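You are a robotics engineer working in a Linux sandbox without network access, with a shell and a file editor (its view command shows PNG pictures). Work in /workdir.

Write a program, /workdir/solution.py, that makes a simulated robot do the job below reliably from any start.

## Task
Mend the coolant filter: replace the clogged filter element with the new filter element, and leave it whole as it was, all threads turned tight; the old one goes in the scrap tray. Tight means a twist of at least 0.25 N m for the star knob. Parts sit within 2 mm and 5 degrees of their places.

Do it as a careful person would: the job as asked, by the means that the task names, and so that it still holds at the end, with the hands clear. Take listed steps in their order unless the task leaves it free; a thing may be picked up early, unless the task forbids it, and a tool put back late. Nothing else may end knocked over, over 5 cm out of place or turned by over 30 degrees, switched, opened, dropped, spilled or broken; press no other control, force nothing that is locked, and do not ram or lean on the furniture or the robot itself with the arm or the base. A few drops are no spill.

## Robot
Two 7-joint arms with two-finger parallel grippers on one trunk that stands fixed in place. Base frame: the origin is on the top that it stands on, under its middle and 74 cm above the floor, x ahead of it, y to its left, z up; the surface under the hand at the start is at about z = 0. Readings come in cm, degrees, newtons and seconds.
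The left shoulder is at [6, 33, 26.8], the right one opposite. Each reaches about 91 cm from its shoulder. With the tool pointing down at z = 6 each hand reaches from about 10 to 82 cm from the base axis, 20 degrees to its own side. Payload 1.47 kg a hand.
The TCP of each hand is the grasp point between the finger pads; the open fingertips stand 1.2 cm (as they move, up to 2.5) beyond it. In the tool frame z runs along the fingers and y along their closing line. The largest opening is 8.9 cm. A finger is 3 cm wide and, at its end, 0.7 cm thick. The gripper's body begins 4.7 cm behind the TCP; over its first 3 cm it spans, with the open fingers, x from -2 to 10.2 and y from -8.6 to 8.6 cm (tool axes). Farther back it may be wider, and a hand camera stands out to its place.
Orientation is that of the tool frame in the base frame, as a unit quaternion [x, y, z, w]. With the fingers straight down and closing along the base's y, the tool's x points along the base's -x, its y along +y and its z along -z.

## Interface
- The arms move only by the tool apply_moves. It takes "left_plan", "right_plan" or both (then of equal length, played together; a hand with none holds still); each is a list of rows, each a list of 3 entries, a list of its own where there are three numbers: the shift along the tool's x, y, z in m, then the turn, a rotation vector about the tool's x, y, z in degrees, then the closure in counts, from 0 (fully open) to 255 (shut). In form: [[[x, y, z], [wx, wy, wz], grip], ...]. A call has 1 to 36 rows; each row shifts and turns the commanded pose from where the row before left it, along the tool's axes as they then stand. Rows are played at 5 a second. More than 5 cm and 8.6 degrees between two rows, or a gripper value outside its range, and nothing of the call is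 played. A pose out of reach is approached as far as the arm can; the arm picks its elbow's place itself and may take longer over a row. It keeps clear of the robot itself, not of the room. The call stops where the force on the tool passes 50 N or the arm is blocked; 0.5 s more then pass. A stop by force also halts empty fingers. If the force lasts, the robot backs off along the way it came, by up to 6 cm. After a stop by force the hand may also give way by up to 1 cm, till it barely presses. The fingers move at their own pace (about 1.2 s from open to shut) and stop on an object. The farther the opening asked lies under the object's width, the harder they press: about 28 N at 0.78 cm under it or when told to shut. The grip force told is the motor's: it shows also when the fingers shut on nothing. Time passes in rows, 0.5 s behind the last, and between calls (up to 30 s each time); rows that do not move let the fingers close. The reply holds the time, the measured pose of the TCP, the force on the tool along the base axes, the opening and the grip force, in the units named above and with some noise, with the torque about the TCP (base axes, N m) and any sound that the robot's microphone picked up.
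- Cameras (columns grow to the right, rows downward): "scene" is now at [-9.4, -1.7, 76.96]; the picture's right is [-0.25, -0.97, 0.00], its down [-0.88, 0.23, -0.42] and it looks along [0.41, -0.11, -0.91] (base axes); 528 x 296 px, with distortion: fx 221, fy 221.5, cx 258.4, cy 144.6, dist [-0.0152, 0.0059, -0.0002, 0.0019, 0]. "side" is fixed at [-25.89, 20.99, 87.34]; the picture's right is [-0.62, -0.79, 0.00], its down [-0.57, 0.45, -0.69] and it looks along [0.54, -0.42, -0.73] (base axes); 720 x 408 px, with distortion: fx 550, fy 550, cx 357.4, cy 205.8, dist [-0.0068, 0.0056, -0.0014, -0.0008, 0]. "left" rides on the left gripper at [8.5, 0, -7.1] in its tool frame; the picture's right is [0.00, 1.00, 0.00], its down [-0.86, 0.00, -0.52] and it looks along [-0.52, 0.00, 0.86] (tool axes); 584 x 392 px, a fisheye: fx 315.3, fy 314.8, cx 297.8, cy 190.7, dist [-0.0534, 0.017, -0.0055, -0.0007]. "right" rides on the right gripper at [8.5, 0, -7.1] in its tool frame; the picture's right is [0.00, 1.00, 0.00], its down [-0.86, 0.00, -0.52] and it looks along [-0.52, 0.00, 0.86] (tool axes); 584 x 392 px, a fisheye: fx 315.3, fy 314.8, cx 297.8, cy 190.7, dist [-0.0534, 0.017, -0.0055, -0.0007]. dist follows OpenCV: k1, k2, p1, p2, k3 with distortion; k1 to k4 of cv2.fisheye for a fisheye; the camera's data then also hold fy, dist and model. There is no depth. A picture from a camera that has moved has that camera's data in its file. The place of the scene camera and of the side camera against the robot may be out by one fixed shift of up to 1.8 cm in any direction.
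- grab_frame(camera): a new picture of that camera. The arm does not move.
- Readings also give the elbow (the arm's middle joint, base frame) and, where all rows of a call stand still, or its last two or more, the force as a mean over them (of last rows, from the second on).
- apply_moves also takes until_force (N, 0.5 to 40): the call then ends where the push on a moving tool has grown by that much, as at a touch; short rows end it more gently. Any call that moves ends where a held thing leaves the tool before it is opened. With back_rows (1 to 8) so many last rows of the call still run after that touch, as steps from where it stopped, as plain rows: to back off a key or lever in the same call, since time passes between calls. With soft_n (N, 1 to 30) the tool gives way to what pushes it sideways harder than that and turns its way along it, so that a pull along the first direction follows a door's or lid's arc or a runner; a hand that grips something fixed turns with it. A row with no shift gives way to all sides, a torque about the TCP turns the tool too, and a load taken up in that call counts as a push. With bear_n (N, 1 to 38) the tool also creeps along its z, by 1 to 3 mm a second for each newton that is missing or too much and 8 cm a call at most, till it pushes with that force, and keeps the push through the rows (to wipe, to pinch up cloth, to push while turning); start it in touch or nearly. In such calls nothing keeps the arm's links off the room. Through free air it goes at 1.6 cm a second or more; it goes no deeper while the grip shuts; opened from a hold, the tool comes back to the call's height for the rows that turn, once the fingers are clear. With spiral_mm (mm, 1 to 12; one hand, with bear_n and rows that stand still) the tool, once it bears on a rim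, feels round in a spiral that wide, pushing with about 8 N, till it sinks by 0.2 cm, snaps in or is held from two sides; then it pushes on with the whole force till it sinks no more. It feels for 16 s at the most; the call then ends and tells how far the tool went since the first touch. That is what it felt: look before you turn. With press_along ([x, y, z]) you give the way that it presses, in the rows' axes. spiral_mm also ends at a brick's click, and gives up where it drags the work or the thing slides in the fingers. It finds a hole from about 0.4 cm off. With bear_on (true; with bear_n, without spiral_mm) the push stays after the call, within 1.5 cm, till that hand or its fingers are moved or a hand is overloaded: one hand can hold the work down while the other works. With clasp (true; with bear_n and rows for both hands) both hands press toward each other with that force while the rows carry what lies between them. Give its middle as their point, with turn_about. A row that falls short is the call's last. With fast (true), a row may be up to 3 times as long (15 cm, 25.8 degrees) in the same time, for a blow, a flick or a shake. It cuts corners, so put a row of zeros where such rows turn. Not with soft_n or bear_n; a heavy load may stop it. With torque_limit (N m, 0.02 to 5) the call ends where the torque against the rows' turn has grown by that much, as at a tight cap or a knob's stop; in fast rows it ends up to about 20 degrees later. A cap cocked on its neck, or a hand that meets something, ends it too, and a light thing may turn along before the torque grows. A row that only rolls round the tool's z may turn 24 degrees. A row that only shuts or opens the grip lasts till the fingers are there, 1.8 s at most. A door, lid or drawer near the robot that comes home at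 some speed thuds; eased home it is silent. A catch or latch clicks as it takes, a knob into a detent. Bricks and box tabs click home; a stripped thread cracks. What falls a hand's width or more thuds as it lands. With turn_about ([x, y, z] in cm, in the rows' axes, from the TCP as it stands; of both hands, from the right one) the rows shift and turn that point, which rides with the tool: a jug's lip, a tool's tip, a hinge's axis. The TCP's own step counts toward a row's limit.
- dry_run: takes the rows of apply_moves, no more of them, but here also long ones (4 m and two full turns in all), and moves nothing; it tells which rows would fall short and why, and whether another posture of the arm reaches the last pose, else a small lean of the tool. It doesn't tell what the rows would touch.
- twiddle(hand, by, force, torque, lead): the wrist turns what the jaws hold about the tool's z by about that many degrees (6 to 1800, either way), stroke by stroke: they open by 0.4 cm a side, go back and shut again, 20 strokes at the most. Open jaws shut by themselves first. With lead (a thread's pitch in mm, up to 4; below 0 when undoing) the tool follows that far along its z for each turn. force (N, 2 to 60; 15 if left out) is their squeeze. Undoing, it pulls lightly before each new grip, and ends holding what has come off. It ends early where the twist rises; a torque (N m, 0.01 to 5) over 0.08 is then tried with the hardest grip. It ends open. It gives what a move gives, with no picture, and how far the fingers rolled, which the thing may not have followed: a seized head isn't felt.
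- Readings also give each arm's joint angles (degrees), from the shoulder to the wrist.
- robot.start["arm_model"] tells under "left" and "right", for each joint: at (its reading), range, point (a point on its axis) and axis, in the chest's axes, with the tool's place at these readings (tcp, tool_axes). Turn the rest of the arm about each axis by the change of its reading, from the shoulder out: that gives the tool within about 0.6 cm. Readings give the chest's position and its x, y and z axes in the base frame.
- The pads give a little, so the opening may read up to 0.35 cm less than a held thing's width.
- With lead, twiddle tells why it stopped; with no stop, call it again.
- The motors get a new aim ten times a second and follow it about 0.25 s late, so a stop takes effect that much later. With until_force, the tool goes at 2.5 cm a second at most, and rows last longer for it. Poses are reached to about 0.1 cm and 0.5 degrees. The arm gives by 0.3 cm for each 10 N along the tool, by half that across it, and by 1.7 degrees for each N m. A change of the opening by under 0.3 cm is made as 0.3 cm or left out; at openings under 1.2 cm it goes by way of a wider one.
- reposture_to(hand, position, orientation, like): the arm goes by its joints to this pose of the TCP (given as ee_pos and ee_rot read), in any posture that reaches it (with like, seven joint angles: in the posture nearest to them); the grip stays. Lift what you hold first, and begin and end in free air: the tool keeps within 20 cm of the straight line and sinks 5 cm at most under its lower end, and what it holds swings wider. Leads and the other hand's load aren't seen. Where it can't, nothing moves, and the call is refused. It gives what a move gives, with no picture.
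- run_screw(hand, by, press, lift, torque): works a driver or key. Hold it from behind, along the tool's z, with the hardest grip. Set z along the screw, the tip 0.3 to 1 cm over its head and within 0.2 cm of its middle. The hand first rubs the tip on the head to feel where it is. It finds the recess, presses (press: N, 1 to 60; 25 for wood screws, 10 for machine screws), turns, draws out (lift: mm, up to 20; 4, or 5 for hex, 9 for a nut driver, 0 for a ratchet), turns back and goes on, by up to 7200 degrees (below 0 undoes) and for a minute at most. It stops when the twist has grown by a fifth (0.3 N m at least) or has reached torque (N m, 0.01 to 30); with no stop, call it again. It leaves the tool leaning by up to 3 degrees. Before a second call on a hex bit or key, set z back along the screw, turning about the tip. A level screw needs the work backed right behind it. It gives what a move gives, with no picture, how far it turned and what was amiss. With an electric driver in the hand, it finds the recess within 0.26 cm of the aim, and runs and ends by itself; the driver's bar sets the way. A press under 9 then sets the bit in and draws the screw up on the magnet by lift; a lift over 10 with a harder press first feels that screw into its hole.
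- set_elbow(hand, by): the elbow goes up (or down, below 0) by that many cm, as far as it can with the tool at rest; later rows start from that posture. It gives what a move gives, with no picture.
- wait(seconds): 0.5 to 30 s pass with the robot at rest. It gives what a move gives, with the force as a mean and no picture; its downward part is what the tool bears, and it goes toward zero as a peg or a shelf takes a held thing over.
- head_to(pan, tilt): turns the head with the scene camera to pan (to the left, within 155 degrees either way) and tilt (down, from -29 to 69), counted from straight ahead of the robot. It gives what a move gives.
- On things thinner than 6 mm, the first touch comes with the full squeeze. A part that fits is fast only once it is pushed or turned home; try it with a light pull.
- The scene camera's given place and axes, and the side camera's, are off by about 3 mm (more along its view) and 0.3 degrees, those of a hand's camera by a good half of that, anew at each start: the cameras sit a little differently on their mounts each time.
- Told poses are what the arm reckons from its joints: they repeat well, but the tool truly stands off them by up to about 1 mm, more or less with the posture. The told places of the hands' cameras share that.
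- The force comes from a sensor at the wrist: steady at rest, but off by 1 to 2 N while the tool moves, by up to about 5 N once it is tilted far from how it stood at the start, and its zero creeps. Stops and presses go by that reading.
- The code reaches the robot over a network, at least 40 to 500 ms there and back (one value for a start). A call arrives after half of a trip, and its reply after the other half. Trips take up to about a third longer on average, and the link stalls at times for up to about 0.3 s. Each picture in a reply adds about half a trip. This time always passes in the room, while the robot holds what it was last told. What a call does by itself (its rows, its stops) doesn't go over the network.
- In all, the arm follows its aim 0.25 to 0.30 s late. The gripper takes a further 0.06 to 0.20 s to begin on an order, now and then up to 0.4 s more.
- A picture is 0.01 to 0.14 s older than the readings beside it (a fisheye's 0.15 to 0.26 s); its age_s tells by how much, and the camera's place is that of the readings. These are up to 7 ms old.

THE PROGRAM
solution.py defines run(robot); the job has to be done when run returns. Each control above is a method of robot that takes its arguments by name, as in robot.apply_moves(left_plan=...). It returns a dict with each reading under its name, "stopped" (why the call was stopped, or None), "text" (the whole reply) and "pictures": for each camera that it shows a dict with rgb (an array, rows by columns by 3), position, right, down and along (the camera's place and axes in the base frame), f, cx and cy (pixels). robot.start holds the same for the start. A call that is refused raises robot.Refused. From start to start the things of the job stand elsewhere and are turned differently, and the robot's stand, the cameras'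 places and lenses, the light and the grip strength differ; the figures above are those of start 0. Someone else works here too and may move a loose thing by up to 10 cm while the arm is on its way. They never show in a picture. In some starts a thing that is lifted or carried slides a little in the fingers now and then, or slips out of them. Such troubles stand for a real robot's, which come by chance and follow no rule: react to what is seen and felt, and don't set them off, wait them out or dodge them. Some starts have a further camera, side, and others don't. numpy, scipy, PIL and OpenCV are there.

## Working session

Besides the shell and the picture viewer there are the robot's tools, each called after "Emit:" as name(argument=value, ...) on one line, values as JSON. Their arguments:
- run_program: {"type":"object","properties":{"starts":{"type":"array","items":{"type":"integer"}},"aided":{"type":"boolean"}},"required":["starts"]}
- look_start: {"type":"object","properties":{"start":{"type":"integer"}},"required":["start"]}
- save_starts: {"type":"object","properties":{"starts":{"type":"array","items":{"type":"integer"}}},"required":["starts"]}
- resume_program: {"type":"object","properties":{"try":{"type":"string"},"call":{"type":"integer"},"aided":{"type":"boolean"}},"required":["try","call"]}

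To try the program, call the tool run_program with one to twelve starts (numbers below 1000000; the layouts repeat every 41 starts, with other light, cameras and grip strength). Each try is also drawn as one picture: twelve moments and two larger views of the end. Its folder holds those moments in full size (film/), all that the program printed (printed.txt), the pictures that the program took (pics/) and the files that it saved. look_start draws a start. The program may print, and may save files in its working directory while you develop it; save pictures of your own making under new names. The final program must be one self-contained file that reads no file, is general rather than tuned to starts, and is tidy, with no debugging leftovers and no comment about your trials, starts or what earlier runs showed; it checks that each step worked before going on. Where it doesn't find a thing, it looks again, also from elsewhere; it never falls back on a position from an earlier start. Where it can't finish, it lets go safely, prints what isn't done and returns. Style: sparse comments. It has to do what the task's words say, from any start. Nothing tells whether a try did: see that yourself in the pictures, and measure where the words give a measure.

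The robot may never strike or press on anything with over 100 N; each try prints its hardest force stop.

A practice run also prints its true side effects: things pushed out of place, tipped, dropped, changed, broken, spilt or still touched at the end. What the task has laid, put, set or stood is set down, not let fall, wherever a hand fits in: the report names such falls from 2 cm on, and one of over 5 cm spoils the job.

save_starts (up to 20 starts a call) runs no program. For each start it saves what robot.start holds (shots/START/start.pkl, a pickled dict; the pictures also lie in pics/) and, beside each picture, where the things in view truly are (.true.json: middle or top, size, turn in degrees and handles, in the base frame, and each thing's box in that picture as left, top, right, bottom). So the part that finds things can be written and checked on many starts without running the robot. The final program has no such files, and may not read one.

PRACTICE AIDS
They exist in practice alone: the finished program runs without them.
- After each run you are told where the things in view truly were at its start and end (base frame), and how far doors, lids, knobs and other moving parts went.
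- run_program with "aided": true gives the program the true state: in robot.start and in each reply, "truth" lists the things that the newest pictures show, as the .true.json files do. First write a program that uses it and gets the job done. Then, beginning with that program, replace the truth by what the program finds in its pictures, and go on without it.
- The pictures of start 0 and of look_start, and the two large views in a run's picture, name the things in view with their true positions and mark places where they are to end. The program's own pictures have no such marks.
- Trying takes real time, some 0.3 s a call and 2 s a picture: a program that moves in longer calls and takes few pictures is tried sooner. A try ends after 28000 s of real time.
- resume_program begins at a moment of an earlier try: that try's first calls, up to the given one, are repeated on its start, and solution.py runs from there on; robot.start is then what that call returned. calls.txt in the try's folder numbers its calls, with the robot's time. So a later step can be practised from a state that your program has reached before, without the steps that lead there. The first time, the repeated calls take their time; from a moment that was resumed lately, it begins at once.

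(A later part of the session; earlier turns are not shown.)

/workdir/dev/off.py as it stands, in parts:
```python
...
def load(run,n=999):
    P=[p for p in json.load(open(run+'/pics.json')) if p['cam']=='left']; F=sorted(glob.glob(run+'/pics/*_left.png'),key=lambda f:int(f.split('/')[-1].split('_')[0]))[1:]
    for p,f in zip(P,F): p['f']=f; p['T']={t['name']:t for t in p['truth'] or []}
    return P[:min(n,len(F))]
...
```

Emit:
run_program(starts=[0,1,3,8,13,15,17,18,25,26,31,32], aided=true)

```text
start 0: the program ran to its end; ended at 706 s after 384 calls; force stops 0; side effects: none; picture: runs/016_start0/film.png
truly, at the start (base frame, cm): new filter element middle [12.4, -24.2, 3.2], turned -130.0 degrees; filter bowl middle [14.1, -0.7, 8.1], turned -45.0 degrees; sealing collar middle [14.1, -0.7, 13.2], turned -45.0 degrees; star knob middle [14.1, -0.7, 14.8], turned -45.0 degrees; filter scrap top [30.8, -11.7, 0.4], turned 175.0 degrees; leaflet middle [45.1, 15.7, 13.3], turned -56.0 degrees; white plug middle [40.0, -34.2, 0.6], turned -45.0 degrees; red plug middle [43.9, -38.1, 0.6], turned -45.0 degrees; yellow plug middle [47.8, -42.0, 0.6], turned -45.0 degrees; white air tube middle [50.1, -23.9, 0.4]; red air tube middle [53.9, -27.8, 0.4]; yellow air tube middle [57.8, -31.7, 0.4]; scrap tray middle [30.8, -11.7, 1.5], turned 175.0 degrees; white plug middle [60.4, -13.9, 0.6], turned -45.0 degrees; red plug middle [64.3, -17.7, 0.6], turned -45.0 degrees; yellow plug middle [68.2, -21.6, 0.6], turned -45.0 degrees
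truly, at the end (base frame, cm): new filter element middle [14.1, -0.7, 7.3], turned 102.0 degrees; filter bowl middle [14.2, -0.7, 8.1], turned -45.0 degrees; sealing collar middle [14.2, -0.7, 13.2], turned -55.0 degrees; star knob middle [14.1, -0.7, 14.8], turned 89.0 degrees; clogged filter element middle [31.2, -12.2, 3.6], turned -30.0 degrees; filter scrap top [30.8, -11.8, 0.4], turned 175.0 degrees; scrap tray middle [30.8, -11.8, 1.5], turned 175.0 degrees; white air tube middle [50.1, -23.9, 0.4]; leaflet middle [45.1, 15.7, 13.3], turned -56.0 degrees; white plug middle [40.0, -34.2, 0.6], turned -45.0 degrees; red air tube middle [53.9, -27.8, 0.4]; red plug middle [43.9, -38.1, 0.6], turned -45.0 degrees; white plug middle [60.4, -13.9, 0.6], turned -45.0 degrees; yellow air tube middle [57.8, -31.7, 0.4]; red plug middle [64.3, -17.7, 0.6], turned -45.0 degrees; yellow plug middle [47.8, -42.0, 0.6], turned -45.0 degrees
Trying again: element retainer: the fingers did not close on it
The filter has its new element, and the knob is tight.

start 1: the program ran to its end; ended at 259 s after 174 calls; force stops 0; side effects: filter clogged is still touched; picture: runs/016_start1/film.png
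truly, at the start (base frame, cm): new filter element middle [15.2, -21.6, 3.2], turned -31.0 degrees; filter bowl middle [29.5, -10.5, 8.1], turned -90.0 degrees; sealing collar middle [29.5, -10.5, 13.2], turned -90.0 degrees; star knob middle [29.5, -10.5, 14.8], turned -90.0 degrees; filter scrap top [32.8, -31.0, 0.4], turned -97.0 degrees; white air tube middle [38.5, -52.3, 0.4]; scrap tray middle [32.8, -31.0, 1.5], turned -97.0 degrees; white plug middle [24.1, -52.5, 0.6], turned -90.0 degrees; red air tube middle [38.5, -57.8, 0.4]; leaflet middle [60.8, -18.1, 13.3], turned -80.0 degrees; red plug middle [24.1, -58.0, 0.6], turned -90.0 degrees; white plug middle [52.9, -52.5, 0.6], turned -90.0 degrees; yellow air tube middle [38.5, -63.3, 0.4]
truly, at the end (base frame, cm): new filter element middle [15.2, -21.6, 3.2], turned -31.0 degrees; element retainer middle [21.1, 0.9, 1.0], turned -91.0 degrees; filter bowl middle [37.1, 1.0, 4.7], turned -74.0 degrees; sealing collar middle [29.1, 3.0, 0.4], turned -75.0 degrees; star knob middle [17.1, -7.1, 1.3], turned -76.0 degrees; clogged filter element middle [32.4, -29.5, 23.4], turned 177.0 degrees; filter scrap top [32.8, -31.0, 0.4], turned -97.0 degrees; scrap tray middle [32.8, -31.0, 1.5], turned -97.0 degrees; leaflet middle [60.8, -18.1, 13.3], turned -80.0 degrees; white air tube middle [38.5, -52.3, 0.4]; white plug middle [24.1, -52.5, 0.6], turned -90.0 degrees; red air tube middle [38.5, -57.8, 0.4]; white plug middle [52.9, -52.5, 0.6], turned -90.0 degrees; yellow air tube middle [38.5, -63.3, 0.4]; red plug middle [52.9, -58.0, 0.6], turned -90.0 degrees; yellow plug middle [24.1, -63.5, 0.6], turned -90.0 degrees
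stopped on its way
Trying again: the left arm was stopped on its way
Trying again: the left arm was stopped on its way
Trying again: the left arm was stopped on its way
Trying again: the left arm was stopped on its way
Trying again: the left arm was stopped on its way
Trying again: the left arm was stopped on its way
Stopped: the clogged filter element could not be brought to its place
Not done: put the clogged element in the tray; fit the new filter element; fit the element retainer; fit the f

start 3: the program ran to its end; ended at 554 s after 343 calls; force stops 0; side effects: none; picture: runs/016_start3/film.png
truly, at the start (base frame, cm): new filter element middle [6.6, -18.3, 3.2], turned 2.0 degrees; filter bowl middle [19.5, -0.5, 8.1], turned -90.0 degrees; sealing collar middle [19.5, -0.5, 13.2], turned -90.0 degrees; star knob middle [19.5, -0.5, 14.8], turned -90.0 degrees; filter scrap top [27.4, -20.3, 0.4], turned -88.0 degrees; leaflet middle [52.6, -2.1, 13.3], turned -96.0 degrees; red plug middle [42.9, -48.0, 0.6], turned -90.0 degrees; yellow plug middle [42.9, -53.5, 0.6], turned -90.0 degrees; white plug middle [42.9, -42.5, 0.6], turned -90.0 degrees; scrap tray middle [27.4, -20.3, 1.5], turned -88.0 degrees; tube chart middle [57.3, -69.5, 13.3], turned -90.0 degrees; red air tube middle [28.5, -47.8, 0.4]; yellow air tube middle [28.5, -53.3, 0.4]; white air tube middle [28.5, -42.3, 0.4]
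truly, at the end (base frame, cm): new filter element middle [19.5, -0.5, 7.3], turned -22.0 degrees; filter bowl middle [19.5, -0.5, 8.1], turned -90.0 degrees; sealing collar middle [19.4, -0.6, 13.2], turned -92.0 degrees; star knob middle [19.5, -0.5, 14.8], turned 45.0 degrees; clogged filter element middle [27.4, -20.6, 3.6], turned -90.0 degrees; filter scrap top [27.4, -20.4, 0.4], turned -88.0 degrees; scrap tray middle [27.4, -20.4, 1.5], turned -88.0 degrees; leaflet middle [52.6, -2.1, 13.3], turned -96.0 degrees; white air tube middle [28.5, -42.3, 0.4]; white plug middle [14.1, -42.5, 0.6], turned -90.0 degrees; white plug middle [42.9, -42.5, 0.6], turned -90.0 degrees; red air tube middle [28.5, -47.8, 0.4]; red plug middle [14.1, -48.0, 0.6], turned -90.0 degrees; red plug middle [42.9, -48.0, 0.6], turned -90.0 degrees
Trying again: element retainer: the fingers did not close on it
The filter has its new element, and the knob is tight.

start 8: the program ran to its end; ended at 496 s after 309 calls; force stops 0; side effects: none; picture: runs/016_start8/film.png
truly, at the start (base frame, cm): new filter element middle [35.6, -9.7, 3.2], turned -60.0 degrees; filter bowl middle [24.5, -5.5, 8.1], turned -90.0 degrees; sealing collar middle [24.5, -5.5, 13.2], turned -90.0 degrees; star knob middle [24.5, -5.5, 14.8], turned -90.0 degrees; filter scrap top [23.5, -27.5, 0.4], turned -58.0 degrees; leaflet middle [56.9, -3.3, 13.3], turned -75.0 degrees; red plug middle [47.9, -53.0, 0.6], turned -90.0 degrees; white plug middle [47.9, -47.5, 0.6], turned -90.0 degrees; yellow plug middle [47.9, -58.5, 0.6], turned -90.0 degrees; red air tube middle [33.5, -52.8, 0.4]; white air tube middle [33.5, -47.3, 0.4]; yellow air tube middle [33.5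, -58.3, 0.4]
truly, at the end (base frame, cm): new filter element middle [24.5, -5.5, 7.3], turned -69.0 degrees; filter bowl middle [24.5, -5.5, 8.1], turned -91.0 degrees; sealing collar middle [24.5, -5.5, 13.2], turned -88.0 degrees; star knob middle [24.5, -5.5, 14.8], turned 45.0 degrees; clogged filter element middle [23.5, -28.0, 3.6], turned -99.0 degrees; filter scrap top [23.6, -27.6, 0.4], turned -58.0 degrees; scrap tray middle [23.6, -27.6, 1.5], turned -58.0 degrees; white plug middle [19.1, -47.5, 0.6], turned -90.0 degrees; white air tube middle [33.5, -47.3, 0.4]; red plug middle [19.1, -53.0, 0.6], turned -90.0 degrees; leaflet middle [56.9, -3.3, 13.3], turned -75.0 degrees
The filter has its new element, and the knob is tight.

start 13: the program ran to its end; ended at 672 s after 373 calls; force stops 0; side effects: none; picture: runs/016_start13/film.png
truly, at the start (base frame, cm): new filter element middle [1.3, -12.7, 3.2], turned 65.0 degrees; filter bowl middle [19.5, -0.5, 8.1], turned -90.0 degrees; sealing collar middle [19.5, -0.5, 13.2], turned -90.0 degrees; star knob middle [19.5, -0.5, 14.8], turned -90.0 degrees; filter scrap top [18.2, -21.7, 0.4], turned -99.0 degrees; white air tube middle [28.5, -42.3, 0.4]; white plug middle [42.9, -42.5, 0.6], turned -90.0 degrees; red air tube middle [28.5, -47.8, 0.4]; leaflet middle [55.6, 0.9, 13.3], turned -89.0 degrees; red plug middle [42.9, -48.0, 0.6], turned -90.0 degrees; scrap tray middle [18.2, -21.7, 1.5], turned -99.0 degrees; white plug middle [14.1, -42.5, 0.6], turned -90.0 degrees; yellow air tube middle [28.5, -53.3, 0.4]; yellow plug middle [42.9, -53.5, 0.6], turned -90.0 degrees; red plug middle [14.1, -48.0, 0.6], turned -90.0 degrees; yellow plug middle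 [14.1, -53.5, 0.6], turned -90.0 degrees
truly, at the end (base frame, cm): new filter element middle [19.5, -0.5, 7.3], turned 97.0 degrees; filter bowl middle [19.5, -0.5, 8.1], turned -90.0 degrees; sealing collar middle [19.5, -0.5, 13.2], turned -91.0 degrees; star knob middle [19.5, -0.5, 14.8], turned 43.0 degrees; clogged filter element middle [18.0, -22.5, 3.6], turned -100.0 degrees; filter scrap top [18.2, -21.8, 0.4], turned -99.0 degrees; scrap tray middle [18.2, -21.8, 1.5], turned -99.0 degrees; white plug middle [14.1, -42.5, 0.6], turned -90.0 degrees; white air tube middle [28.5, -42.3, 0.4]; red plug middle [14.1, -48.0, 0.6], turned -90.0 degrees; red air tube middle [28.5, -47.8, 0.4]; yellow plug middle [14.1, -53.5, 0.6], turned -90.0 degrees; yellow air tube middle [28.5, -53.3, 0.4]
Trying again: the left arm was stopped on its way
Trying again: star knob: the fingers did not close on it
Stopped: the left arm was stopped on its way
Not done: check that the clogged element is in the tray

start 15: the program ran to its end; ended at 605 s after 393 calls; force stops 0; side effects: none; picture: runs/016_start15/film.png
truly, at the start (base frame, cm): new filter element middle [4.6, -18.4, 3.2], turned 53.0 degrees; filter bowl middle [24.5, -5.5, 8.1], turned -90.0 degrees; sealing collar middle [24.5, -5.5, 13.2], turned -90.0 degrees; star knob middle [24.5, -5.5, 14.8], turned -90.0 degrees; filter scrap top [32.9, -25.5, 0.4], turned -105.0 degrees; leaflet middle [57.3, -9.6, 13.3], turned -75.0 degrees; white air tube middle [33.5, -47.3, 0.4]; white plug middle [47.9, -47.5, 0.6], turned -90.0 degrees; scrap tray middle [32.9, -25.5, 1.5], turned -105.0 degrees; red air tube middle [33.5, -52.8, 0.4]; red plug middle [47.9, -53.0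, 0.6], turned -90.0 degrees
truly, at the end (base frame, cm): new filter element middle [24.5, -5.5, 7.3], turned 71.0 degrees; filter bowl middle [24.5, -5.5, 8.1], turned -97.0 degrees; sealing collar middle [24.5, -5.5, 13.2], turned -87.0 degrees; star knob middle [24.5, -5.5, 14.8], turned 82.0 degrees; clogged filter element middle [33.0, -26.0, 3.6], turned -86.0 degrees; filter scrap top [32.9, -25.6, 0.4], turned -105.0 degrees; scrap tray middle [32.9, -25.6, 1.5], turned -105.0 degrees; leaflet middle [57.3, -9.6, 13.3], turned -75.0 degrees; white air tube middle [33.5, -47.3, 0.4]; white plug middle [19.1, -47.5, 0.6], turned -90.0 degrees
Trying again: the left arm was stopped on its way
The filter has its new element, and the knob is tight.

start 17: the program ran to its end; ended at 661 s after 343 calls; force stops 0; side effects: none; picture: runs/016_start17/film.png
truly, at the start (base frame, cm): new filter element middle [1.2, -20.7, 3.2], turned -29.0 degrees; filter bowl middle [19.5, -0.5, 8.1], turned -90.0 degrees; sealing collar middle [19.5, -0.5, 13.2], turned -90.0 degrees; star knob middle [19.5, -0.5, 14.8], turned -90.0 degrees; filter scrap top [29.8, -15.7, 0.4], turned -55.0 degrees; white plug middle [42.9, -42.5, 0.6], turned -90.0 degrees; red plug middle [42.9, -48.0, 0.6], turned -90.0 degrees; white air tube middle [28.5, -42.3, 0.4]; red air tube middle [28.5, -47.8, 0.4]; yellow plug middle [42.9, -53.5, 0.6], turned -90.0 degrees; yellow air tube middle [28.5, -53.3, 0.4]
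truly, at the end (base frame, cm): new filter element middle [19.5, -0.5, 7.3], turned -84.0 degrees; filter bowl middle [19.5, -0.5, 8.1], turned -90.0 degrees; sealing collar middle [19.5, -0.5, 13.2], turned -91.0 degrees; star knob middle [19.5, -0.5, 14.8], turned 45.0 degrees; clogged filter element middle [30.0, -15.6, 3.6], turned -79.0 degrees; filter scrap top [29.8, -15.8, 0.4], turned -56.0 degrees; scrap tray middle [29.8, -15.8, 1.5], turned -56.0 degrees; leaflet middle [56.8, -16.1, 13.3], turned -90.0 degrees; white air tube middle [28.5, -42.3, 0.4]; white plug middle [42.9, -42.5, 0.6], turned -90.0 degrees; white plug middle [14.1, -42.5, 0.6], turned -90.0 degrees; red air tube middle [28.5, -47.8, 0.4]
Trying again: the left arm was stopped on its way
The filter has its new element, and the knob is tight.

start 18: the program ran to its end; ended at 624 s after 328 calls; force stops 0; side effects: none; picture: runs/016_start18/film.png
truly, at the start (base frame, cm): new filter element middle [43.1, 49.1, 3.2], turned -96.0 degrees; filter bowl middle [29.5, 49.5, 8.1], turned -90.0 degrees; sealing collar middle [29.5, 49.5, 13.2], turned -90.0 degrees; star knob middle [29.5, 49.5, 14.8], turned -90.0 degrees; filter scrap top [23.9, 29.5, 0.4], turned -124.0 degrees; red plug middle [52.9, 2.0, 0.6], turned -90.0 degrees; white plug middle [52.9, 7.5, 0.6], turned -90.0 degrees; yellow plug middle [52.9, -3.5, 0.6], turned -90.0 degrees; red air tube middle [38.5, 2.2, 0.4]; white air tube middle [38.5, 7.7, 0.4]; yellow air tube middle [38.5, -3.3, 0.4]; tube chart middle [67.4, -19.5, 13.3], turned -90.0 degrees; red plug middle [24.1, 2.0, 0.6], turned -90.0 degrees; white plug middle [24.1, 7.5, 0.6], turned -90.0 degrees; yellow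 plug middle [24.1, -3.5, 0.6], turned -90.0 degrees
truly, at the end (base frame, cm): new filter element middle [29.5, 49.5, 7.3], turned -79.0 degrees; filter bowl middle [29.5, 49.5, 8.1], turned -103.0 degrees; sealing collar middle [29.5, 49.5, 13.2], turned -90.0 degrees; star knob middle [29.5, 49.5, 14.8], turned 42.0 degrees; clogged filter element middle [26.2, 29.5, 3.6], turned -135.0 degrees; filter scrap top [24.0, 29.5, 0.4], turned -124.0 degrees; scrap tray middle [24.0, 29.5, 1.5], turned -124.0 degrees; white air tube middle [38.5, 7.7, 0.4]; white plug middle [24.1, 7.5, 0.6], turned -90.0 degrees; leaflet middle [62.7, 41.6, 13.3], turned -96.0 degrees; red air tube middle [38.5, 2.2, 0.4]; white plug middle [52.9, 7.5, 0.6], turned -90.0 degrees; red plug middle [24.1, 2.0, 0.6], turned -90.0 degrees; yellow air tube middle [38.5, -3.3, 0.4]; red plug middle [52.9, 2.0, 0.6], turned -90.0 degrees; yellow plug middle [24.1, -3.5, 0.6], turned -90.0 degrees
The filter has its new element, and the knob is tight.

start 25: the program ran to its end; ended at 623 s after 318 calls; force stops 0; side effects: none; picture: runs/016_start25/film.png
truly, at the start (base frame, cm): new filter element middle [18.9, 5.5, 3.2], turned -6.0 degrees; filter bowl middle [14.1, -0.7, 8.1], turned -45.0 degrees; sealing collar middle [14.1, -0.7, 13.2], turned -45.0 degrees; star knob middle [14.1, -0.7, 14.8], turned -45.0 degrees; filter scrap top [20.7, -18.4, 0.4], turned -123.0 degrees; leaflet middle [53.8, 13.9, 13.3], turned -48.0 degrees; scrap tray middle [20.7, -18.4, 1.5], turned -123.0 degrees; white plug middle [40.0, -34.2, 0.6], turned -45.0 degrees; white air tube middle [50.1, -23.9, 0.4]; red plug middle [43.9, -38.1, 0.6], turned -45.0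 degrees
truly, at the end (base frame, cm): new filter element middle [14.2, -0.7, 7.3], turned -3.0 degrees; filter bowl middle [14.1, -0.7, 8.1], turned -44.0 degrees; sealing collar middle [14.1, -0.6, 13.2], turned -50.0 degrees; star knob middle [14.1, -0.7, 14.8], turned 88.0 degrees; clogged filter element middle [21.1, -18.8, 3.6], turned -42.0 degrees; filter scrap top [20.8, -18.5, 0.4], turned -123.0 degrees; scrap tray middle [20.8, -18.5, 1.5], turned -123.0 degrees; white plug middle [40.0, -34.2, 0.6], turned -45.0 degrees; white air tube middle [50.1, -23.9, 0.4]; red plug middle [43.9, -38.1, 0.6], turned -45.0 degrees
The filter has its new element, and the knob is tight.

start 26: the program ran to its end; ended at 725 s after 411 calls; force stops 0; side effects: filter knob is still touched; picture: runs/016_start26/film.png
truly, at the start (base frame, cm): new filter element middle [3.2, -9.6, 3.2], turned 73.0 degrees; filter bowl middle [19.5, -0.5, 8.1], turned -90.0 degrees; sealing collar middle [19.5, -0.5, 13.2], turned -90.0 degrees; star knob middle [19.5, -0.5, 14.8], turned -90.0 degrees; filter scrap top [27.0, -15.6, 0.4], turned -76.0 degrees; leaflet middle [55.5, -16.3, 13.3], turned -88.0 degrees; scrap tray middle [27.0, -15.6, 1.5], turned -76.0 degrees; white air tube middle [28.5, -42.3, 0.4]; white plug middle [42.9, -42.5, 0.6], turned -90.0 degrees; red air tube middle [28.5, -47.8, 0.4]; red plug middle [42.9, -48.0, 0.6], turned -90.0 degrees
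truly, at the end (base frame, cm): new filter element middle [19.5, -0.6, 7.3], turned 84.0 degrees; filter bowl middle [19.5, -0.5, 8.1], turned -90.0 degrees; sealing collar middle [19.5, -0.5, 13.2], turned -75.0 degrees; star knob middle [30.3, -1.5, 25.3], turned -170.0 degrees; clogged filter element middle [27.2, -16.3, 3.6], turned -85.0 degrees; filter scrap top [27.2, -16.0, 0.4], turned -76.0 degrees; scrap tray middle [27.2, -16.0, 1.5], turned -76.0 degrees; leaflet middle [55.5, -16.3, 13.3], turned -88.0 degrees
pped on its way
Trying again: star knob: the fingers met something
Trying again: star knob: the fingers met something
Trying again: the left arm was stopped on its way
Trying again: the left arm was stopped on its way
Trying again: the left arm was stopped on its way
Trying again: the left arm was stopped on its way
Trying again: the left arm was stopped on its way
Stopped: the star knob could not be brought to its place
Not done: fit the star knob; check that the clogged element is in the tray

start 31: the program ran to its end; ended at 833 s after 477 calls; force stops 0; side effects: none; picture: runs/016_start31/film.png
truly, at the start (base frame, cm): new filter element middle [16.5, 30.1, 3.2], turned 157.0 degrees; filter bowl middle [29.5, 49.5, 8.1], turned -90.0 degrees; sealing collar middle [29.5, 49.5, 13.2], turned -90.0 degrees; star knob middle [29.5, 49.5, 14.8], turned -90.0 degrees; filter scrap top [30.4, 29.1, 0.4], turned -104.0 degrees; leaflet middle [56.8, 47.1, 13.3], turned -98.0 degrees
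truly, at the end (base frame, cm): new filter element middle [29.5, 49.5, 7.3], turned -153.0 degrees; filter bowl middle [29.5, 49.5, 8.1], turned -91.0 degrees; sealing collar middle [29.5, 49.5, 13.2], turned -79.0 degrees; star knob middle [29.5, 49.5, 14.8], turned 43.0 degrees; clogged filter element middle [30.5, 28.5, 3.6], turned -136.0 degrees; filter scrap top [30.6, 29.1, 0.4], turned -104.0 degrees; scrap tray middle [30.6, 29.1, 1.5], turned -104.0 degrees; white air tube middle [38.5, 7.7, 0.4]; leaflet middle [56.8, 47.1, 13.3], turned -98.0 degrees; white plug middle [24.1, 7.5, 0.6], turned -90.0 degrees; red air tube middle [38.5, 2.2, 0.4]; white plug middle [52.9, 7.5, 0.6], turned -90.0 degrees; red plug middle [24.1, 2.0, 0.6], turned -90.0 degrees; yellow air tube middle [38.5, -3.3, 0.4]; red plug middle [52.9, 2.0, 0.6], turned -90.0 degrees; yellow plug middle [24.1, -3.5, 0.6], turned -90.0 degrees
Trying again: the left arm was stopped on its way
Trying again: the left arm was stopped on its way
Trying again: the left arm was stopped on its way
The filter has its new element, and the knob is tight.

start 32: the program ran to its end; ended at 649 s after 350 calls; force stops 0; side effects: none; picture: runs/016_start32/film.png
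truly, at the start (base frame, cm): new filter element middle [9.6, -21.7, 3.2], turned 80.0 degrees; filter bowl middle [24.5, -5.5, 8.1], turned -90.0 degrees; sealing collar middle [24.5, -5.5, 13.2], turned -90.0 degrees; star knob middle [24.5, -5.5, 14.8], turned -90.0 degrees; filter scrap top [26.0, -24.0, 0.4], turned -91.0 degrees; leaflet middle [52.7, -2.9, 13.3], turned -79.0 degrees; white air tube middle [33.5, -47.3, 0.4]; red air tube middle [33.5, -52.8, 0.4]; white plug middle [47.9, -47.5, 0.6], turned -90.0 degrees; red plug middle [47.9, -53.0, 0.6], turned -90.0 degrees; yellow air tube middle [33.5, -58.3, 0.4]; white plug middle [19.1, -47.5, 0.6], turned -90.0 degrees; yellow plug middle [47.9, -58.5, 0.6], turned -90.0 degrees; red plug middle [19.1, -53.0, 0.6], turned -90.0 degrees; scrap tray middle [26.0, -24.0, 1.5], turned -91.0 degrees; yellow plug middle [19.1, -58.5, 0.6], turned -90.0 degrees
truly, at the end (base frame, cm): new filter element middle [24.5, -5.5, 7.3], turned 87.0 degrees; filter bowl middle [24.5, -5.5, 8.1], turned -90.0 degrees; sealing collar middle [24.6, -5.5, 13.2], turned -103.0 degrees; star knob middle [24.5, -5.5, 14.8], turned 46.0 degrees; clogged filter element middle [26.0, -24.5, 3.6], turned -97.0 degrees; filter scrap top [26.0, -24.2, 0.4], turned -91.0 degrees; scrap tray middle [26.0, -24.2, 1.5], turned -91.0 degrees; leaflet middle [52.7, -2.9, 13.3], turned -79.0 degrees; white plug middle [19.1, -47.5, 0.6], turned -90.0 degrees; white air tube middle [33.5, -47.3, 0.4]; red plug middle [19.1, -53.0, 0.6], turned -90.0 degrees
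The filter has its new element, and the knob is tight.
```

```bash
cd /workdir; for s in 1 13 15 17 26 31; do echo "== $s"; grep -v ' dry ' runs/016_start$s/log.txt | grep -E 'out of reach|blocked|REFUSED|passed|stopped' | grep -v 'as much as was asked\|torque grew' | head -4 | cut -c1-420; done; for s in 0 1 3 8 13 15 17 18 25 26 31 32; do tail -n 1 runs/016_start$s/notes.txt; done
```

```text
== 1
163 lower_onto<scrap<one apply l  t 249.9 [32.85, -30.94, 21.88] F [-0.6, 0.1, -1.0] Tz 0.02 w 4.36 27.7 J [61, 63, 30, 24, -26, 96, -82] left hand out of reach, approached as far as the arm can: row 13 (row 13: the arm is stretched; short by 0.6 cm and 2.0 degrees)
164 lift<recover<one apply l  t 250.7 [32.82, -30.81, 22.39] F [0.2, 0.3, -1.3] Tz 0.01 w 4.36 27.6 J [61, 62, 30, 24, -26, 96, -82] left hand out of reach, approached as far as the arm can: row 1 (row 1: the arm is stretched; short by 1.5 cm and 0.0 degrees)
165 reposture<one apply l  t 251.7 [32.81, -30.68, 22.81] F [-0.4, 0.3, -0.8] Tz 0.01 w 4.36 28.0 J [61, 62, 30, 24, -26, 97, -82] left hand out of reach, approached as far as the arm can: row 1 (row 1: the arm is stretched; short by 3.5 cm and 0.0 degrees)
166 lift<recover<one apply l  t 252.4 [32.65, -30.5, 23.37] F [0.1, 0.4, -0.8] Tz 0.02 w 4.36 27.7 J [61, 60, 27, 25, -23, 96, -83] left hand out of reach, approached as far as the arm can: row 1 (row 1: the arm is stretched; short by 0.8 cm and 0.0 degrees)
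== 13
176 lift<take<one apply l  t 302.1 [1.16, -12.68, 10.56] F [0.34, 0.2, 0.62] Tz 0.02 w 2.24 1.8 J [62, 10, 35, 129, -9, 44, 66] stopped in row 4 (left hand): the held thing left the tool; the commanded pose is now the measured one
371 survey<check_tray<one apply l  t 669.1 [17.93, -21.35, 26.09] F [0.2, -0.2, -0.4] Tz 0.04 w 5.4 0.0 J [73, 16, 6, 91, -2, 73, 2] left hand out of reach, approached as far as the arm can: row 8 (row 8: the arm would meet the other arm; short by 0.4 cm and 0.0 degrees)
373 withdraw apply l  t 671.7 [17.93, -21.42, 26.22] F [0.2, -0.5, -0.3] Tz 0.03 w 8.88 0.0 J [73, 16, 6, 91, -2, 74, 2] left hand out of reach, approached as far as the arm can: row 1 (row 1: the arm would meet the other arm; short by 3.7 cm and 0.0 degrees)
== 15
77 lower_onto<set_down<one apply l  t 143.7 [12.07, -8.99, 16.49] F [-0.4, 0.0, 0.1] Tz 0.0 w 0.0 10.7 J [43, -5, 38, 132, 3, 52, -3] heard: thud / stopped in row 21 (left hand): the held thing left the tool; the commanded pose is now the measured one
210 raise_elbow<choose<lower_onto<set_down set_e l {'by': 20} t 308.8 [6.78, -17.27, 9.55] F [-0.1, -0.3, -0.9] Tz -0.02 w 4.32 27.2 J [47, 16, 35, 129, 37, 33, -102] left hand out of reach, approached as far as the arm can: row 1
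286 fit<one apply l {'bear_n': 8, 'spiral_mm': 4} t 415.9 [24.48, -5.49, 13.41] F [-0.41, 0.74, 2.63] Tz 0.0 w 2.03 27.7 J [61, 0, 3, 134, 0, 46, 0] the left tool went since the first touch: [-0.05, 0.12, -4.27] / stopped in row 10 (left hand): it sank and bears again, or is held from two sides; the commanded pose is now the measured one
309 fit<one apply l {'bear_n': 8, 'spiral_mm': 4} t 450.1 [24.58, -5.6, 11.62] F [-0.74, 0.72, 2.14] Tz 0.01 w 5.71 27.3 J [56, 2, 9, 135, 0, 43, 0] the left tool went since the first touch: [-0.02, 0.07, -1.91] / stopped in row 10 (left hand): it sank and bears again, or is held from two sides; the commanded pose is now the measured one
== 17
152 lift<take<one apply l  t 268.5 [19.53, -0.51, 19.84] F [0.8, 0.3, -1.4] Tz 0.0 w 2.37 1.0 J [48, -20, 18, 141, 7, 58, -6] stopped in row 7 (left hand): the held thing left the tool; the commanded pose is now the measured one
173 raise_elbow<choose<grasp<take set_e l {'by': 20} t 310.9 [29.92, -16.05, 29.99] F [0.1, -0.4, -1.2] Tz 0.0 w 8.88 0.0 J [29, 17, 42, 88, -11, 79, -112] left hand out of reach, approached as far as the arm can: row 1
== 26
263 travel<fit<one apply l  t 426.6 [24.98, 0.39, 18.62] F [0.1, -0.6, 0.4] Tz -0.01 w 2.09 1.3 J [23, -18, 35, 139, 12, 56, 78] heard: thud / stopped in row 14 (left hand): the held thing left the tool; the commanded pose is now the measured one
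404 lower_onto<set_down<fit<one apply l  t 715.2 [32.37, 2.41, 18.44] F [0.4, -0.1, -0.1] Tz -0.06 w 3.85 28.1 J [90, -37, -57, 166, -14, 3, -33] the left forearm leant on something, up to 116 N / hardest press of base, trunk or arm so far: 113 N / stops so far: 1 / stopped in row 16 (left hand): the arm was blocked (forearm on something outside); the commanded pose is now the measured one
405 reposture<one apply l  t 717.1 [32.44, 0.99, 21.74] F [0.5, 0.0, 0.0] Tz -0.05 w 3.85 28.5 J [88, -39, -50, 163, -13, 8, -30] the left forearm leant on something, up to 47 N / hardest press of base, trunk or arm so far: 113 N / stops so far: 2 / stopped in row 3 (left hand): the arm was blocked (forearm on something outside); the commanded pose is now the measured one
406 lift<recover<one apply l  t 718.2 [32.18, 1.82, 22.75] F [0.4, -0.4, -0.1] Tz -0.05 w 3.85 27.5 J [85, -42, -48, 164, -14, 10, -29] the left forearm leant on something, up to 83 N / hardest press of base, trunk or arm so far: 113 N / stops so far: 3 / stopped in row 3 (left hand): the arm was blocked (forearm on something outside); the commanded pose is now the measured one
== 31
17 raise_elbow<choose<survey<find_filter set_e l {'by': 20} t 29.1 [29.51, 49.58, 22.07] F [-0.2, 0.0, 0.0] Tz 0.0 w 8.89 0.0 J [-16, -38, -17, 150, -11, 68, -109] left hand out of reach, approached as far as the arm can: row 1
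99 lift<take<one apply l  t 200.1 [29.42, 49.47, 18.05] F [-0.09, -0.48, 0.13] Tz -0.01 w 0.0 11.6 J [-43, -35, 8, 156, 5, 59, -4] stopped in row 4 (left hand): the held thing left the tool; the commanded pose is now the measured one
105 raise_elbow<choose<survey<seek set_e l {'by': 20} t 211.8 [29.41, 49.47, 30.02] F [0.0, -0.2, -0.1] Tz -0.01 w 8.84 0.1 J [-52, -40, 12, 138, 8, 80, 112] left hand out of reach, approached as far as the arm can: row 1
112 raise_elbow<choose<grasp<take set_e l {'by': 20} t 228.7 [29.46, 49.46, 30.04] F [0.1, -0.2, -0.1] Tz -0.01 w 8.84 0.1 J [-14, -40, -16, 138, -10, 81, -109] left hand out of reach, approached as far as the arm can: row 1
[384 t706] END real 1422 {'apply_moves': 1077, 'reposture_to': 14, 'dry_run': 84, 'grab_frame': 205} cpu 40
[174 t259] END real 548 {'apply_moves': 421, 'reposture_to': 6, 'dry_run': 20, 'grab_frame': 87} cpu 16
[343 t554] END real 1208 {'apply_moves': 934, 'reposture_to': 9, 'dry_run': 70, 'grab_frame': 163} cpu 33
[309 t496] END real 1037 {'apply_moves': 833, 'reposture_to': 7, 'dry_run': 23, 'grab_frame': 152} cpu 24
[373 t672] END real 1342 {'apply_moves': 1027, 'reposture_to': 13, 'dry_run': 57, 'grab_frame': 199, 'wait': 4} cpu 43
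[393 t605] END real 1290 {'apply_moves': 971, 'reposture_to': 15, 'dry_run': 72, 'grab_frame': 186, 'wait': 4, 'set_elbow': 3} cpu 40
[343 t660] END real 1359 {'apply_moves': 1088, 'reposture_to': 11, 'dry_run': 43, 'grab_frame': 176, 'wait': 4, 'set_elbow': 3} cpu 34
[328 t623] END real 1285 {'apply_moves': 1017, 'reposture_to': 9, 'dry_run': 46, 'grab_frame': 184} cpu 29
[318 t623] END real 1214 {'apply_moves': 958, 'reposture_to': 9, 'dry_run': 42, 'grab_frame': 179} cpu 26
[411 t725] END real 1419 {'apply_moves': 984, 'reposture_to': 13, 'dry_run': 100, 'grab_frame': 232, 'wait': 4} cpu 82
[477 t833] END real 1649 {'apply_moves': 1190, 'reposture_to': 20, 'dry_run': 105, 'grab_frame': 237, 'set_elbow': 33, 'wait': 11} cpu 53
[350 t649] END real 1342 {'apply_moves': 1044, 'reposture_to': 12, 'dry_run': 74, 'grab_frame': 185} cpu 29
```

```bash
cd /workdir && grep -n "" runs/016_start26/notes.txt | sed -n '48,200p' | cut -c1-190
```

```text
48:[242 t396]   load sealing collar w 2.38 [19.53 -0.63 16.07] err [ 0.03 -0.13 -0.03] tilt 0/0  
49:[249 t405]   confirm sealing collar True [19.47 -0.6  13.2 ] err [-0.03 -0.1   0.  ] tilt 0/0
50:[249 t405] STEP 10 fit the star knob  real 836
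51:[253 t410]   confirm star knob True [32.1   2.85  1.25] err [-0.   -0.05 -0.05] tilt 0/0
52:[260 t421]   took star knob w 3.82 [32.14  2.88  1.25] err [ 0.04 -0.02 -0.05] tilt 0/0 seen-taken [-0.12  0.    0.02] 0.3
53:Trying again: the left arm was stopped on its way
54:[283 t466]   inspect star knob [27.83 -5.3   1.84] -> [28.28 -5.13  1.99] err [ 0.38 -0.03  0.09] tilt 87/90
55:[283 t466] seek star knob [28.28 -5.13  1.99] err [ 0.38 -0.03  0.09] tilt 87/90
56:[288 t480]   confirm star knob True [28.24 -5.05  2.13] err [0.34 0.05 0.23] tilt 92/90
57:[292 t487]   confirm star knob True [28.2  -4.94  2.39] err [0.3  0.16 0.49] tilt 93/90
58:Trying again: star knob: the fingers met something
59:[297 t498]   confirm star knob True [28.2  -4.93  2.49] err [0.3  0.17 0.59] tilt 95/90
60:[301 t505]   confirm star knob True [28.21 -4.94  2.46] err [0.31 0.16 0.56] tilt 94/90
61:Trying again: star knob: the fingers met something
62:[304 t514]   confirm star knob False [28.21 -4.94  2.46] err [0.31 0.16 0.56] tilt 94/90
63:[323 t551]   inspect star knob [27.83 -5.19  1.84] -> [28.29 -5.14  1.96] err [ 0.39 -0.04  0.06] tilt 89/90
64:[323 t551] seek star knob [28.29 -5.14  1.96] err [ 0.39 -0.04  0.06] tilt 89/90
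65:[327 t560]   confirm star knob False [28.29 -5.14  1.96] err [ 0.39 -0.04  0.06] tilt 89/90
66:[346 t598]   inspect star knob [27.82 -5.19  1.84] -> [28.01 -5.04  1.45] err [ 0.11  0.06 -0.45] tilt 46/90
67:[346 t598] seek star knob [28.01 -5.04  1.45] err [ 0.11  0.06 -0.45] tilt 46/90
68:[350 t608]   confirm star knob False [28.01 -5.04  1.45] err [ 0.11  0.06 -0.45] tilt 46/90
69:[369 t648]   inspect star knob [28.09 -4.96  1.84] -> [27.8  -5.18  1.92] err [-0.1  -0.08  0.02] tilt 90/90
70:[369 t648] seek star knob [27.8  -5.18  1.92] err [-0.1  -0.08  0.02] tilt 90/90
71:[374 t663]   confirm star knob True [27.89 -5.18  2.02] err [-0.01 -0.08  0.12] tilt 91/90
72:[381 t674]   took star knob w 3.89 [27.93 -5.19  2.02] err [ 0.03 -0.09  0.12] tilt 91/90 seen-taken [ 0.09  0.   -0.07] 0.0
73:[385 t683]   load star knob w 3.89 [32.04  3.05  8.78] err [-0.06 -0.05  0.18] tilt 90/89  
74:[390 t690]   confirm star knob True [32.03  2.92  1.96] err [-0.07 -0.08  0.06] tilt 91/90
75:[394 t696]   confirm star knob True [32.04  2.97  1.92] err [-0.06 -0.03  0.02] tilt 88/90
76:[401 t706]   took star knob w 3.85 [32.02  2.96  1.92] err [-0.08 -0.04  0.02] tilt 88/90 seen-taken [-0.09 -0.   -0.01] 5.1
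77:Trying again: the left arm was stopped on its way
78:Trying again: the left arm was stopped on its way
79:Trying again: the left arm was stopped on its way
80:Trying again: the left arm was stopped on its way
81:Trying again: the left arm was stopped on its way
82:Stopped: the star knob could not be brought to its place
83:Not done: fit the star knob; check that the clogged element is in the tray
84:[411 t725] END real 1419 {'apply_moves': 984, 'reposture_to': 13, 'dry_run': 100, 'grab_frame': 232, 'wait': 4} cpu 82
```

```bash
cd /workdir && grep -v '^#' runs/016_start26/log.txt | awk '$1>=366 && $1<=405' | cut -c1-260; grep -l "leant\|hardest" runs/016_*/log.txt
```

```text
366 look<inspect<seek<grasp PIC
368 inspect<seek<grasp<take apply l  t 647.5 [27.19, -4.77, 20.01] F [0.32, -0.23, 0.54] Tz -0.01 w 8.89 0.1 J [58, -5, 3, 127, 0, 58, -134] 
369 look<inspect<seek<grasp PIC
371 grip<grasp<take<one apply l  t 652.9 [27.18, -4.77, 20.0] F [0.2, -0.29, 0.42] Tz 0.0 w 5.4 0.1 J [58, -5, 3, 128, 0, 58, -134] 
372 grasp<take<one apply l  t 660.8 [27.22, -7.62, 18.2] F [0.0, -0.1, 0.5] Tz 0.0 w 5.4 0.1 J [46, 14, 30, 110, -28, 78, 139] 
373 grasp<take<one apply l  t 663.3 [27.17, -7.98, 7.76] F [0.54, -0.38, 0.06] Tz 0.03 w 5.4 0.1 J [50, 32, 23, 102, -26, 78, 164] 
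374 look<confirm<grasp<take PIC
375 grasp<take<one apply l  t 665.3 [27.42, -7.97, 7.87] F [0.37, -0.23, 0.57] Tz 0.03 w 5.4 0.0 J [50, 32, 23, 102, -26, 78, 164] 
376 feel<grasp<take<one apply l {'until_force': 5.5} t 668.2 [27.94, -5.31, 3.07] F [0.6, -0.5, 0.6] Tz 0.04 w 5.4 0.1 J [49, 33, 21, 108, -28, 70, 166] 
377 trim<grasp<take<one apply l  t 669.5 [27.87, -5.25, 3.06] F [0.35, -0.42, 0.58] Tz 0.02 w 5.4 0.0 J [49, 33, 21, 108, -28, 71, 166] 
378 trim<grasp<take<one apply l  t 670.8 [27.85, -5.36, 3.14] F [0.51, -0.3, 0.5] Tz 0.04 w 5.4 0.0 J [49, 33, 21, 109, -28, 70, 166] 
379 trim<grasp<take<one apply l  t 672.1 [27.84, -5.35, 3.07] F [0.57, -0.3, 0.49] Tz 0.05 w 5.4 0.1 J [49, 33, 21, 108, -28, 70, 166] 
380 grip<grasp<take<one apply l  t 674.1 [27.84, -5.36, 3.08] F [0.64, -0.21, 0.67] Tz 0.03 w 3.89 27.3 J [49, 33, 21, 108, -28, 70, 166] 
381 look<note_load<grasp<take PIC
382 lift<take<one apply l  t 676.3 [27.49, -7.28, 6.6] F [0.39, -0.32, 0.39] Tz 0.03 w 3.89 26.9 J [50, 32, 22, 104, -26, 76, 164] 
384 lower_onto<set_down<fit<one apply l  t 683.0 [32.01, 3.27, 9.83] F [0.4, -0.58, -0.19] Tz -0.02 w 3.89 26.9 J [101, -14, -62, 167, -13, -8, -14] 
385 look<check_load<lower_onto<set_down PIC
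386 lower_onto<set_down<fit<one apply l  t 685.5 [31.98, 3.22, 4.11] F [0.74, -0.1, -0.27] Tz -0.01 w 3.89 27.0 J [165, -16, -122, 166, 4, -24, -29] 
387 feel<lower_onto<set_down<fit apply l {'until_force': 4} t 687.0 [31.97, 3.16, 3.07] F [0.4, -0.5, 0.7] Tz -0.01 w 3.89 27.2 J [170, -20, -126, 165, 7, -26, -32] stopped in row 4 (left hand): the force on the tool changed by as much as was asked; the comman
388 grip<release<lower_onto<set_down apply l  t 688.3 [31.98, 3.19, 3.07] F [0.13, -0.31, 0.51] Tz -0.03 w 5.44 0.0 J [170, -20, -126, 165, 6, -26, -32] 
389 release<lower_onto<set_down<fit apply l  t 690.0 [30.72, 5.79, 7.73] F [-0.13, -0.1, 0.41] Tz -0.02 w 5.47 0.0 J [102, -12, -68, 171, -22, -15, -10] 
390 look<confirm<lower_onto<set_down PIC
392 grip<grasp<take<one apply l  t 691.8 [30.71, 5.8, 7.72] F [0.28, -0.36, 0.16] Tz -0.03 w 5.44 0.0 J [102, -12, -68, 171, -22, -15, -10] 
393 grasp<take<one apply l  t 696.0 [33.34, 0.1, 7.72] F [0.7, -0.23, -0.09] Tz 0.01 w 5.44 0.0 J [82, 33, -33, 104, 9, 79, -20] 
394 look<confirm<grasp<take PIC
395 grasp<take<one apply l  t 697.9 [33.36, 0.19, 7.61] F [0.53, -0.18, 0.36] Tz 0.02 w 5.44 0.3 J [82, 32, -32, 104, 8, 79, -20] 
396 feel<grasp<take<one apply l {'until_force': 5.5} t 700.8 [32.13, 2.85, 2.95] F [0.5, -0.3, 0.5] Tz 0.02 w 5.44 0.1 J [83, 34, -33, 112, 10, 71, -21] 
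397 trim<grasp<take<one apply l  t 702.1 [32.11, 2.74, 3.0] F [0.52, -0.14, 0.51] Tz 0.02 w 5.44 0.0 J [82, 34, -32, 112, 10, 71, -22] 
398 trim<grasp<take<one apply l  t 703.6 [32.12, 2.84, 2.98] F [0.61, -0.22, 0.53] Tz 0.03 w 5.44 0.2 J [82, 34, -32, 113, 10, 70, -21] 
399 trim<grasp<take<one apply l  t 704.9 [32.14, 2.84, 2.97] F [0.56, -0.33, 0.52] Tz 0.03 w 5.44 0.0 J [82, 34, -32, 112, 10, 70, -21] 
400 grip<grasp<take<one apply l  t 706.4 [32.13, 2.84, 2.97] F [0.58, -0.28, 0.68] Tz 0.04 w 3.85 27.4 J [82, 34, -32, 112, 10, 70, -21] 
401 look<note_load<grasp<take PIC
402 lift<take<one apply l  t 709.6 [32.96, 0.91, 6.43] F [0.55, -0.42, 0.38] Tz 0.02 w 3.85 28.3 J [82, 32, -32, 107, 9, 77, -20] 
404 lower_onto<set_down<fit<one apply l  t 715.2 [32.37, 2.41, 18.44] F [0.4, -0.1, -0.1] Tz -0.06 w 3.85 28.1 J [90, -37, -57, 166, -14, 3, -33] the left forearm leant on something, up to 116 N / hardest press of base, trunk or arm so far: 113 N / stops so fa
405 reposture<one apply l  t 717.1 [32.44, 0.99, 21.74] F [0.5, 0.0, 0.0] Tz -0.05 w 3.85 28.5 J [88, -39, -50, 163, -13, 8, -30] the left forearm leant on something, up to 47 N / hardest press of base, trunk or arm so far: 113 N / stops so far: 2 / stopped in
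runs/016_start26/log.txt
```

```bash
cd /workdir && python3 - <<'E'
import pickle,glob,numpy as np
np.set_printoptions(precision=2,suppress=True,linewidth=200)
f=sorted(glob.glob('shots/*/start.pkl'))[0]; s=pickle.load(open(f,'rb'))
m=s['arm_model']['left']
for k,v in m.items(): print(k,np.array(v))
print(s['chest position'])
print(s['text'][-900:])
E
grep '^404' runs/016_start26/log.txt | head -1; grep '^383\|^403' runs/016_start26/log.txt
```

```text
at [  30.81    9.89   10.47   86.25   -1.83   83.97 -138.69]
range [[-175.  175.]
 [-116.  118.]
 [-175.  175.]
 [  -3.  181.]
 [-175.  175.]
 [ -95.  178.]
 [-175.  175.]]
point [[ 6.   33.    0.  ]
 [ 6.   33.    0.  ]
 [10.32 30.42 28.87]
 [14.2  27.   27.98]
 [40.55  4.16 32.12]
 [40.55  4.16 32.12]
 [46.27 -0.86 22.43]]
axis [[ 0.    0.   -1.  ]
 [ 0.51  0.86  0.  ]
 [-0.15  0.09 -0.99]
 [ 0.66  0.75 -0.03]
 [-0.75  0.66  0.1 ]
 [ 0.66  0.75  0.  ]
 [-0.    0.    1.  ]]
slides [False False False False False False False]
tcp [46.29 -0.86  7.45]
tool_axes [[-1.  0. -0.]
 [ 0.  1. -0.]
 [ 0. -0. -1.]]
[0.01, 0.01, 26.8]
time: 0.0
left_ee_pos: [46.28, -0.84, 34.24]
left_ee_rot: [0.0, 1.0, 0.0, 0.001]
left_wrist_force: [0.0, 0.0, 0.0]
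left_ft_torque: [0.0, 0.0, 0.0]
left_gripper_width: 8.89
left_grip_force: 0.0
left_joint angles: [30.8, 9.9, 10.5, 86.2, -1.8, 84.0, -138.7]
left_elbow: [14.2, 27.0, 54.81]
right_ee_pos: [43.37, -32.99, 34.2]
right_ee_rot: [0.0, 1.0, -0.001, 0.0]
right_wrist_force: [0.0, 0.0, 0.0]
right_ft_torque: [0.0, 0.0, 0.0]
right_gripper_width: 8.89
right_grip_force: 0.0
right_joint angles: [76.4, -43.0, -51.8, 116.2, -32.5, 93.2, -148.5]
right_elbow: [5.9, -51.09, 50.42]
chest position: [0.01, 0.01, 26.8]
chest axes: [[1.0, 0.0, 0.0], [0.0, 1.0, 0.0], [0.0, 0.0, 1.0]]
head pan, tilt: [-14.5, 65.1]
404 lower_onto<set_down<fit<one apply l  t 715.2 [32.37, 2.41, 18.44] F [0.4, -0.1, -0.1] Tz -0.06 w 3.85 28.1 J [90, -37, -57, 166, -14, 3, -33] the left forearm leant on something, up to 116 N / hardest press of base, trunk or arm so far: 113 N / stops so far: 1 / stopped in row 16 (left hand): the arm was blocked (forearm on something outside); the commanded pose is now the measured one
```

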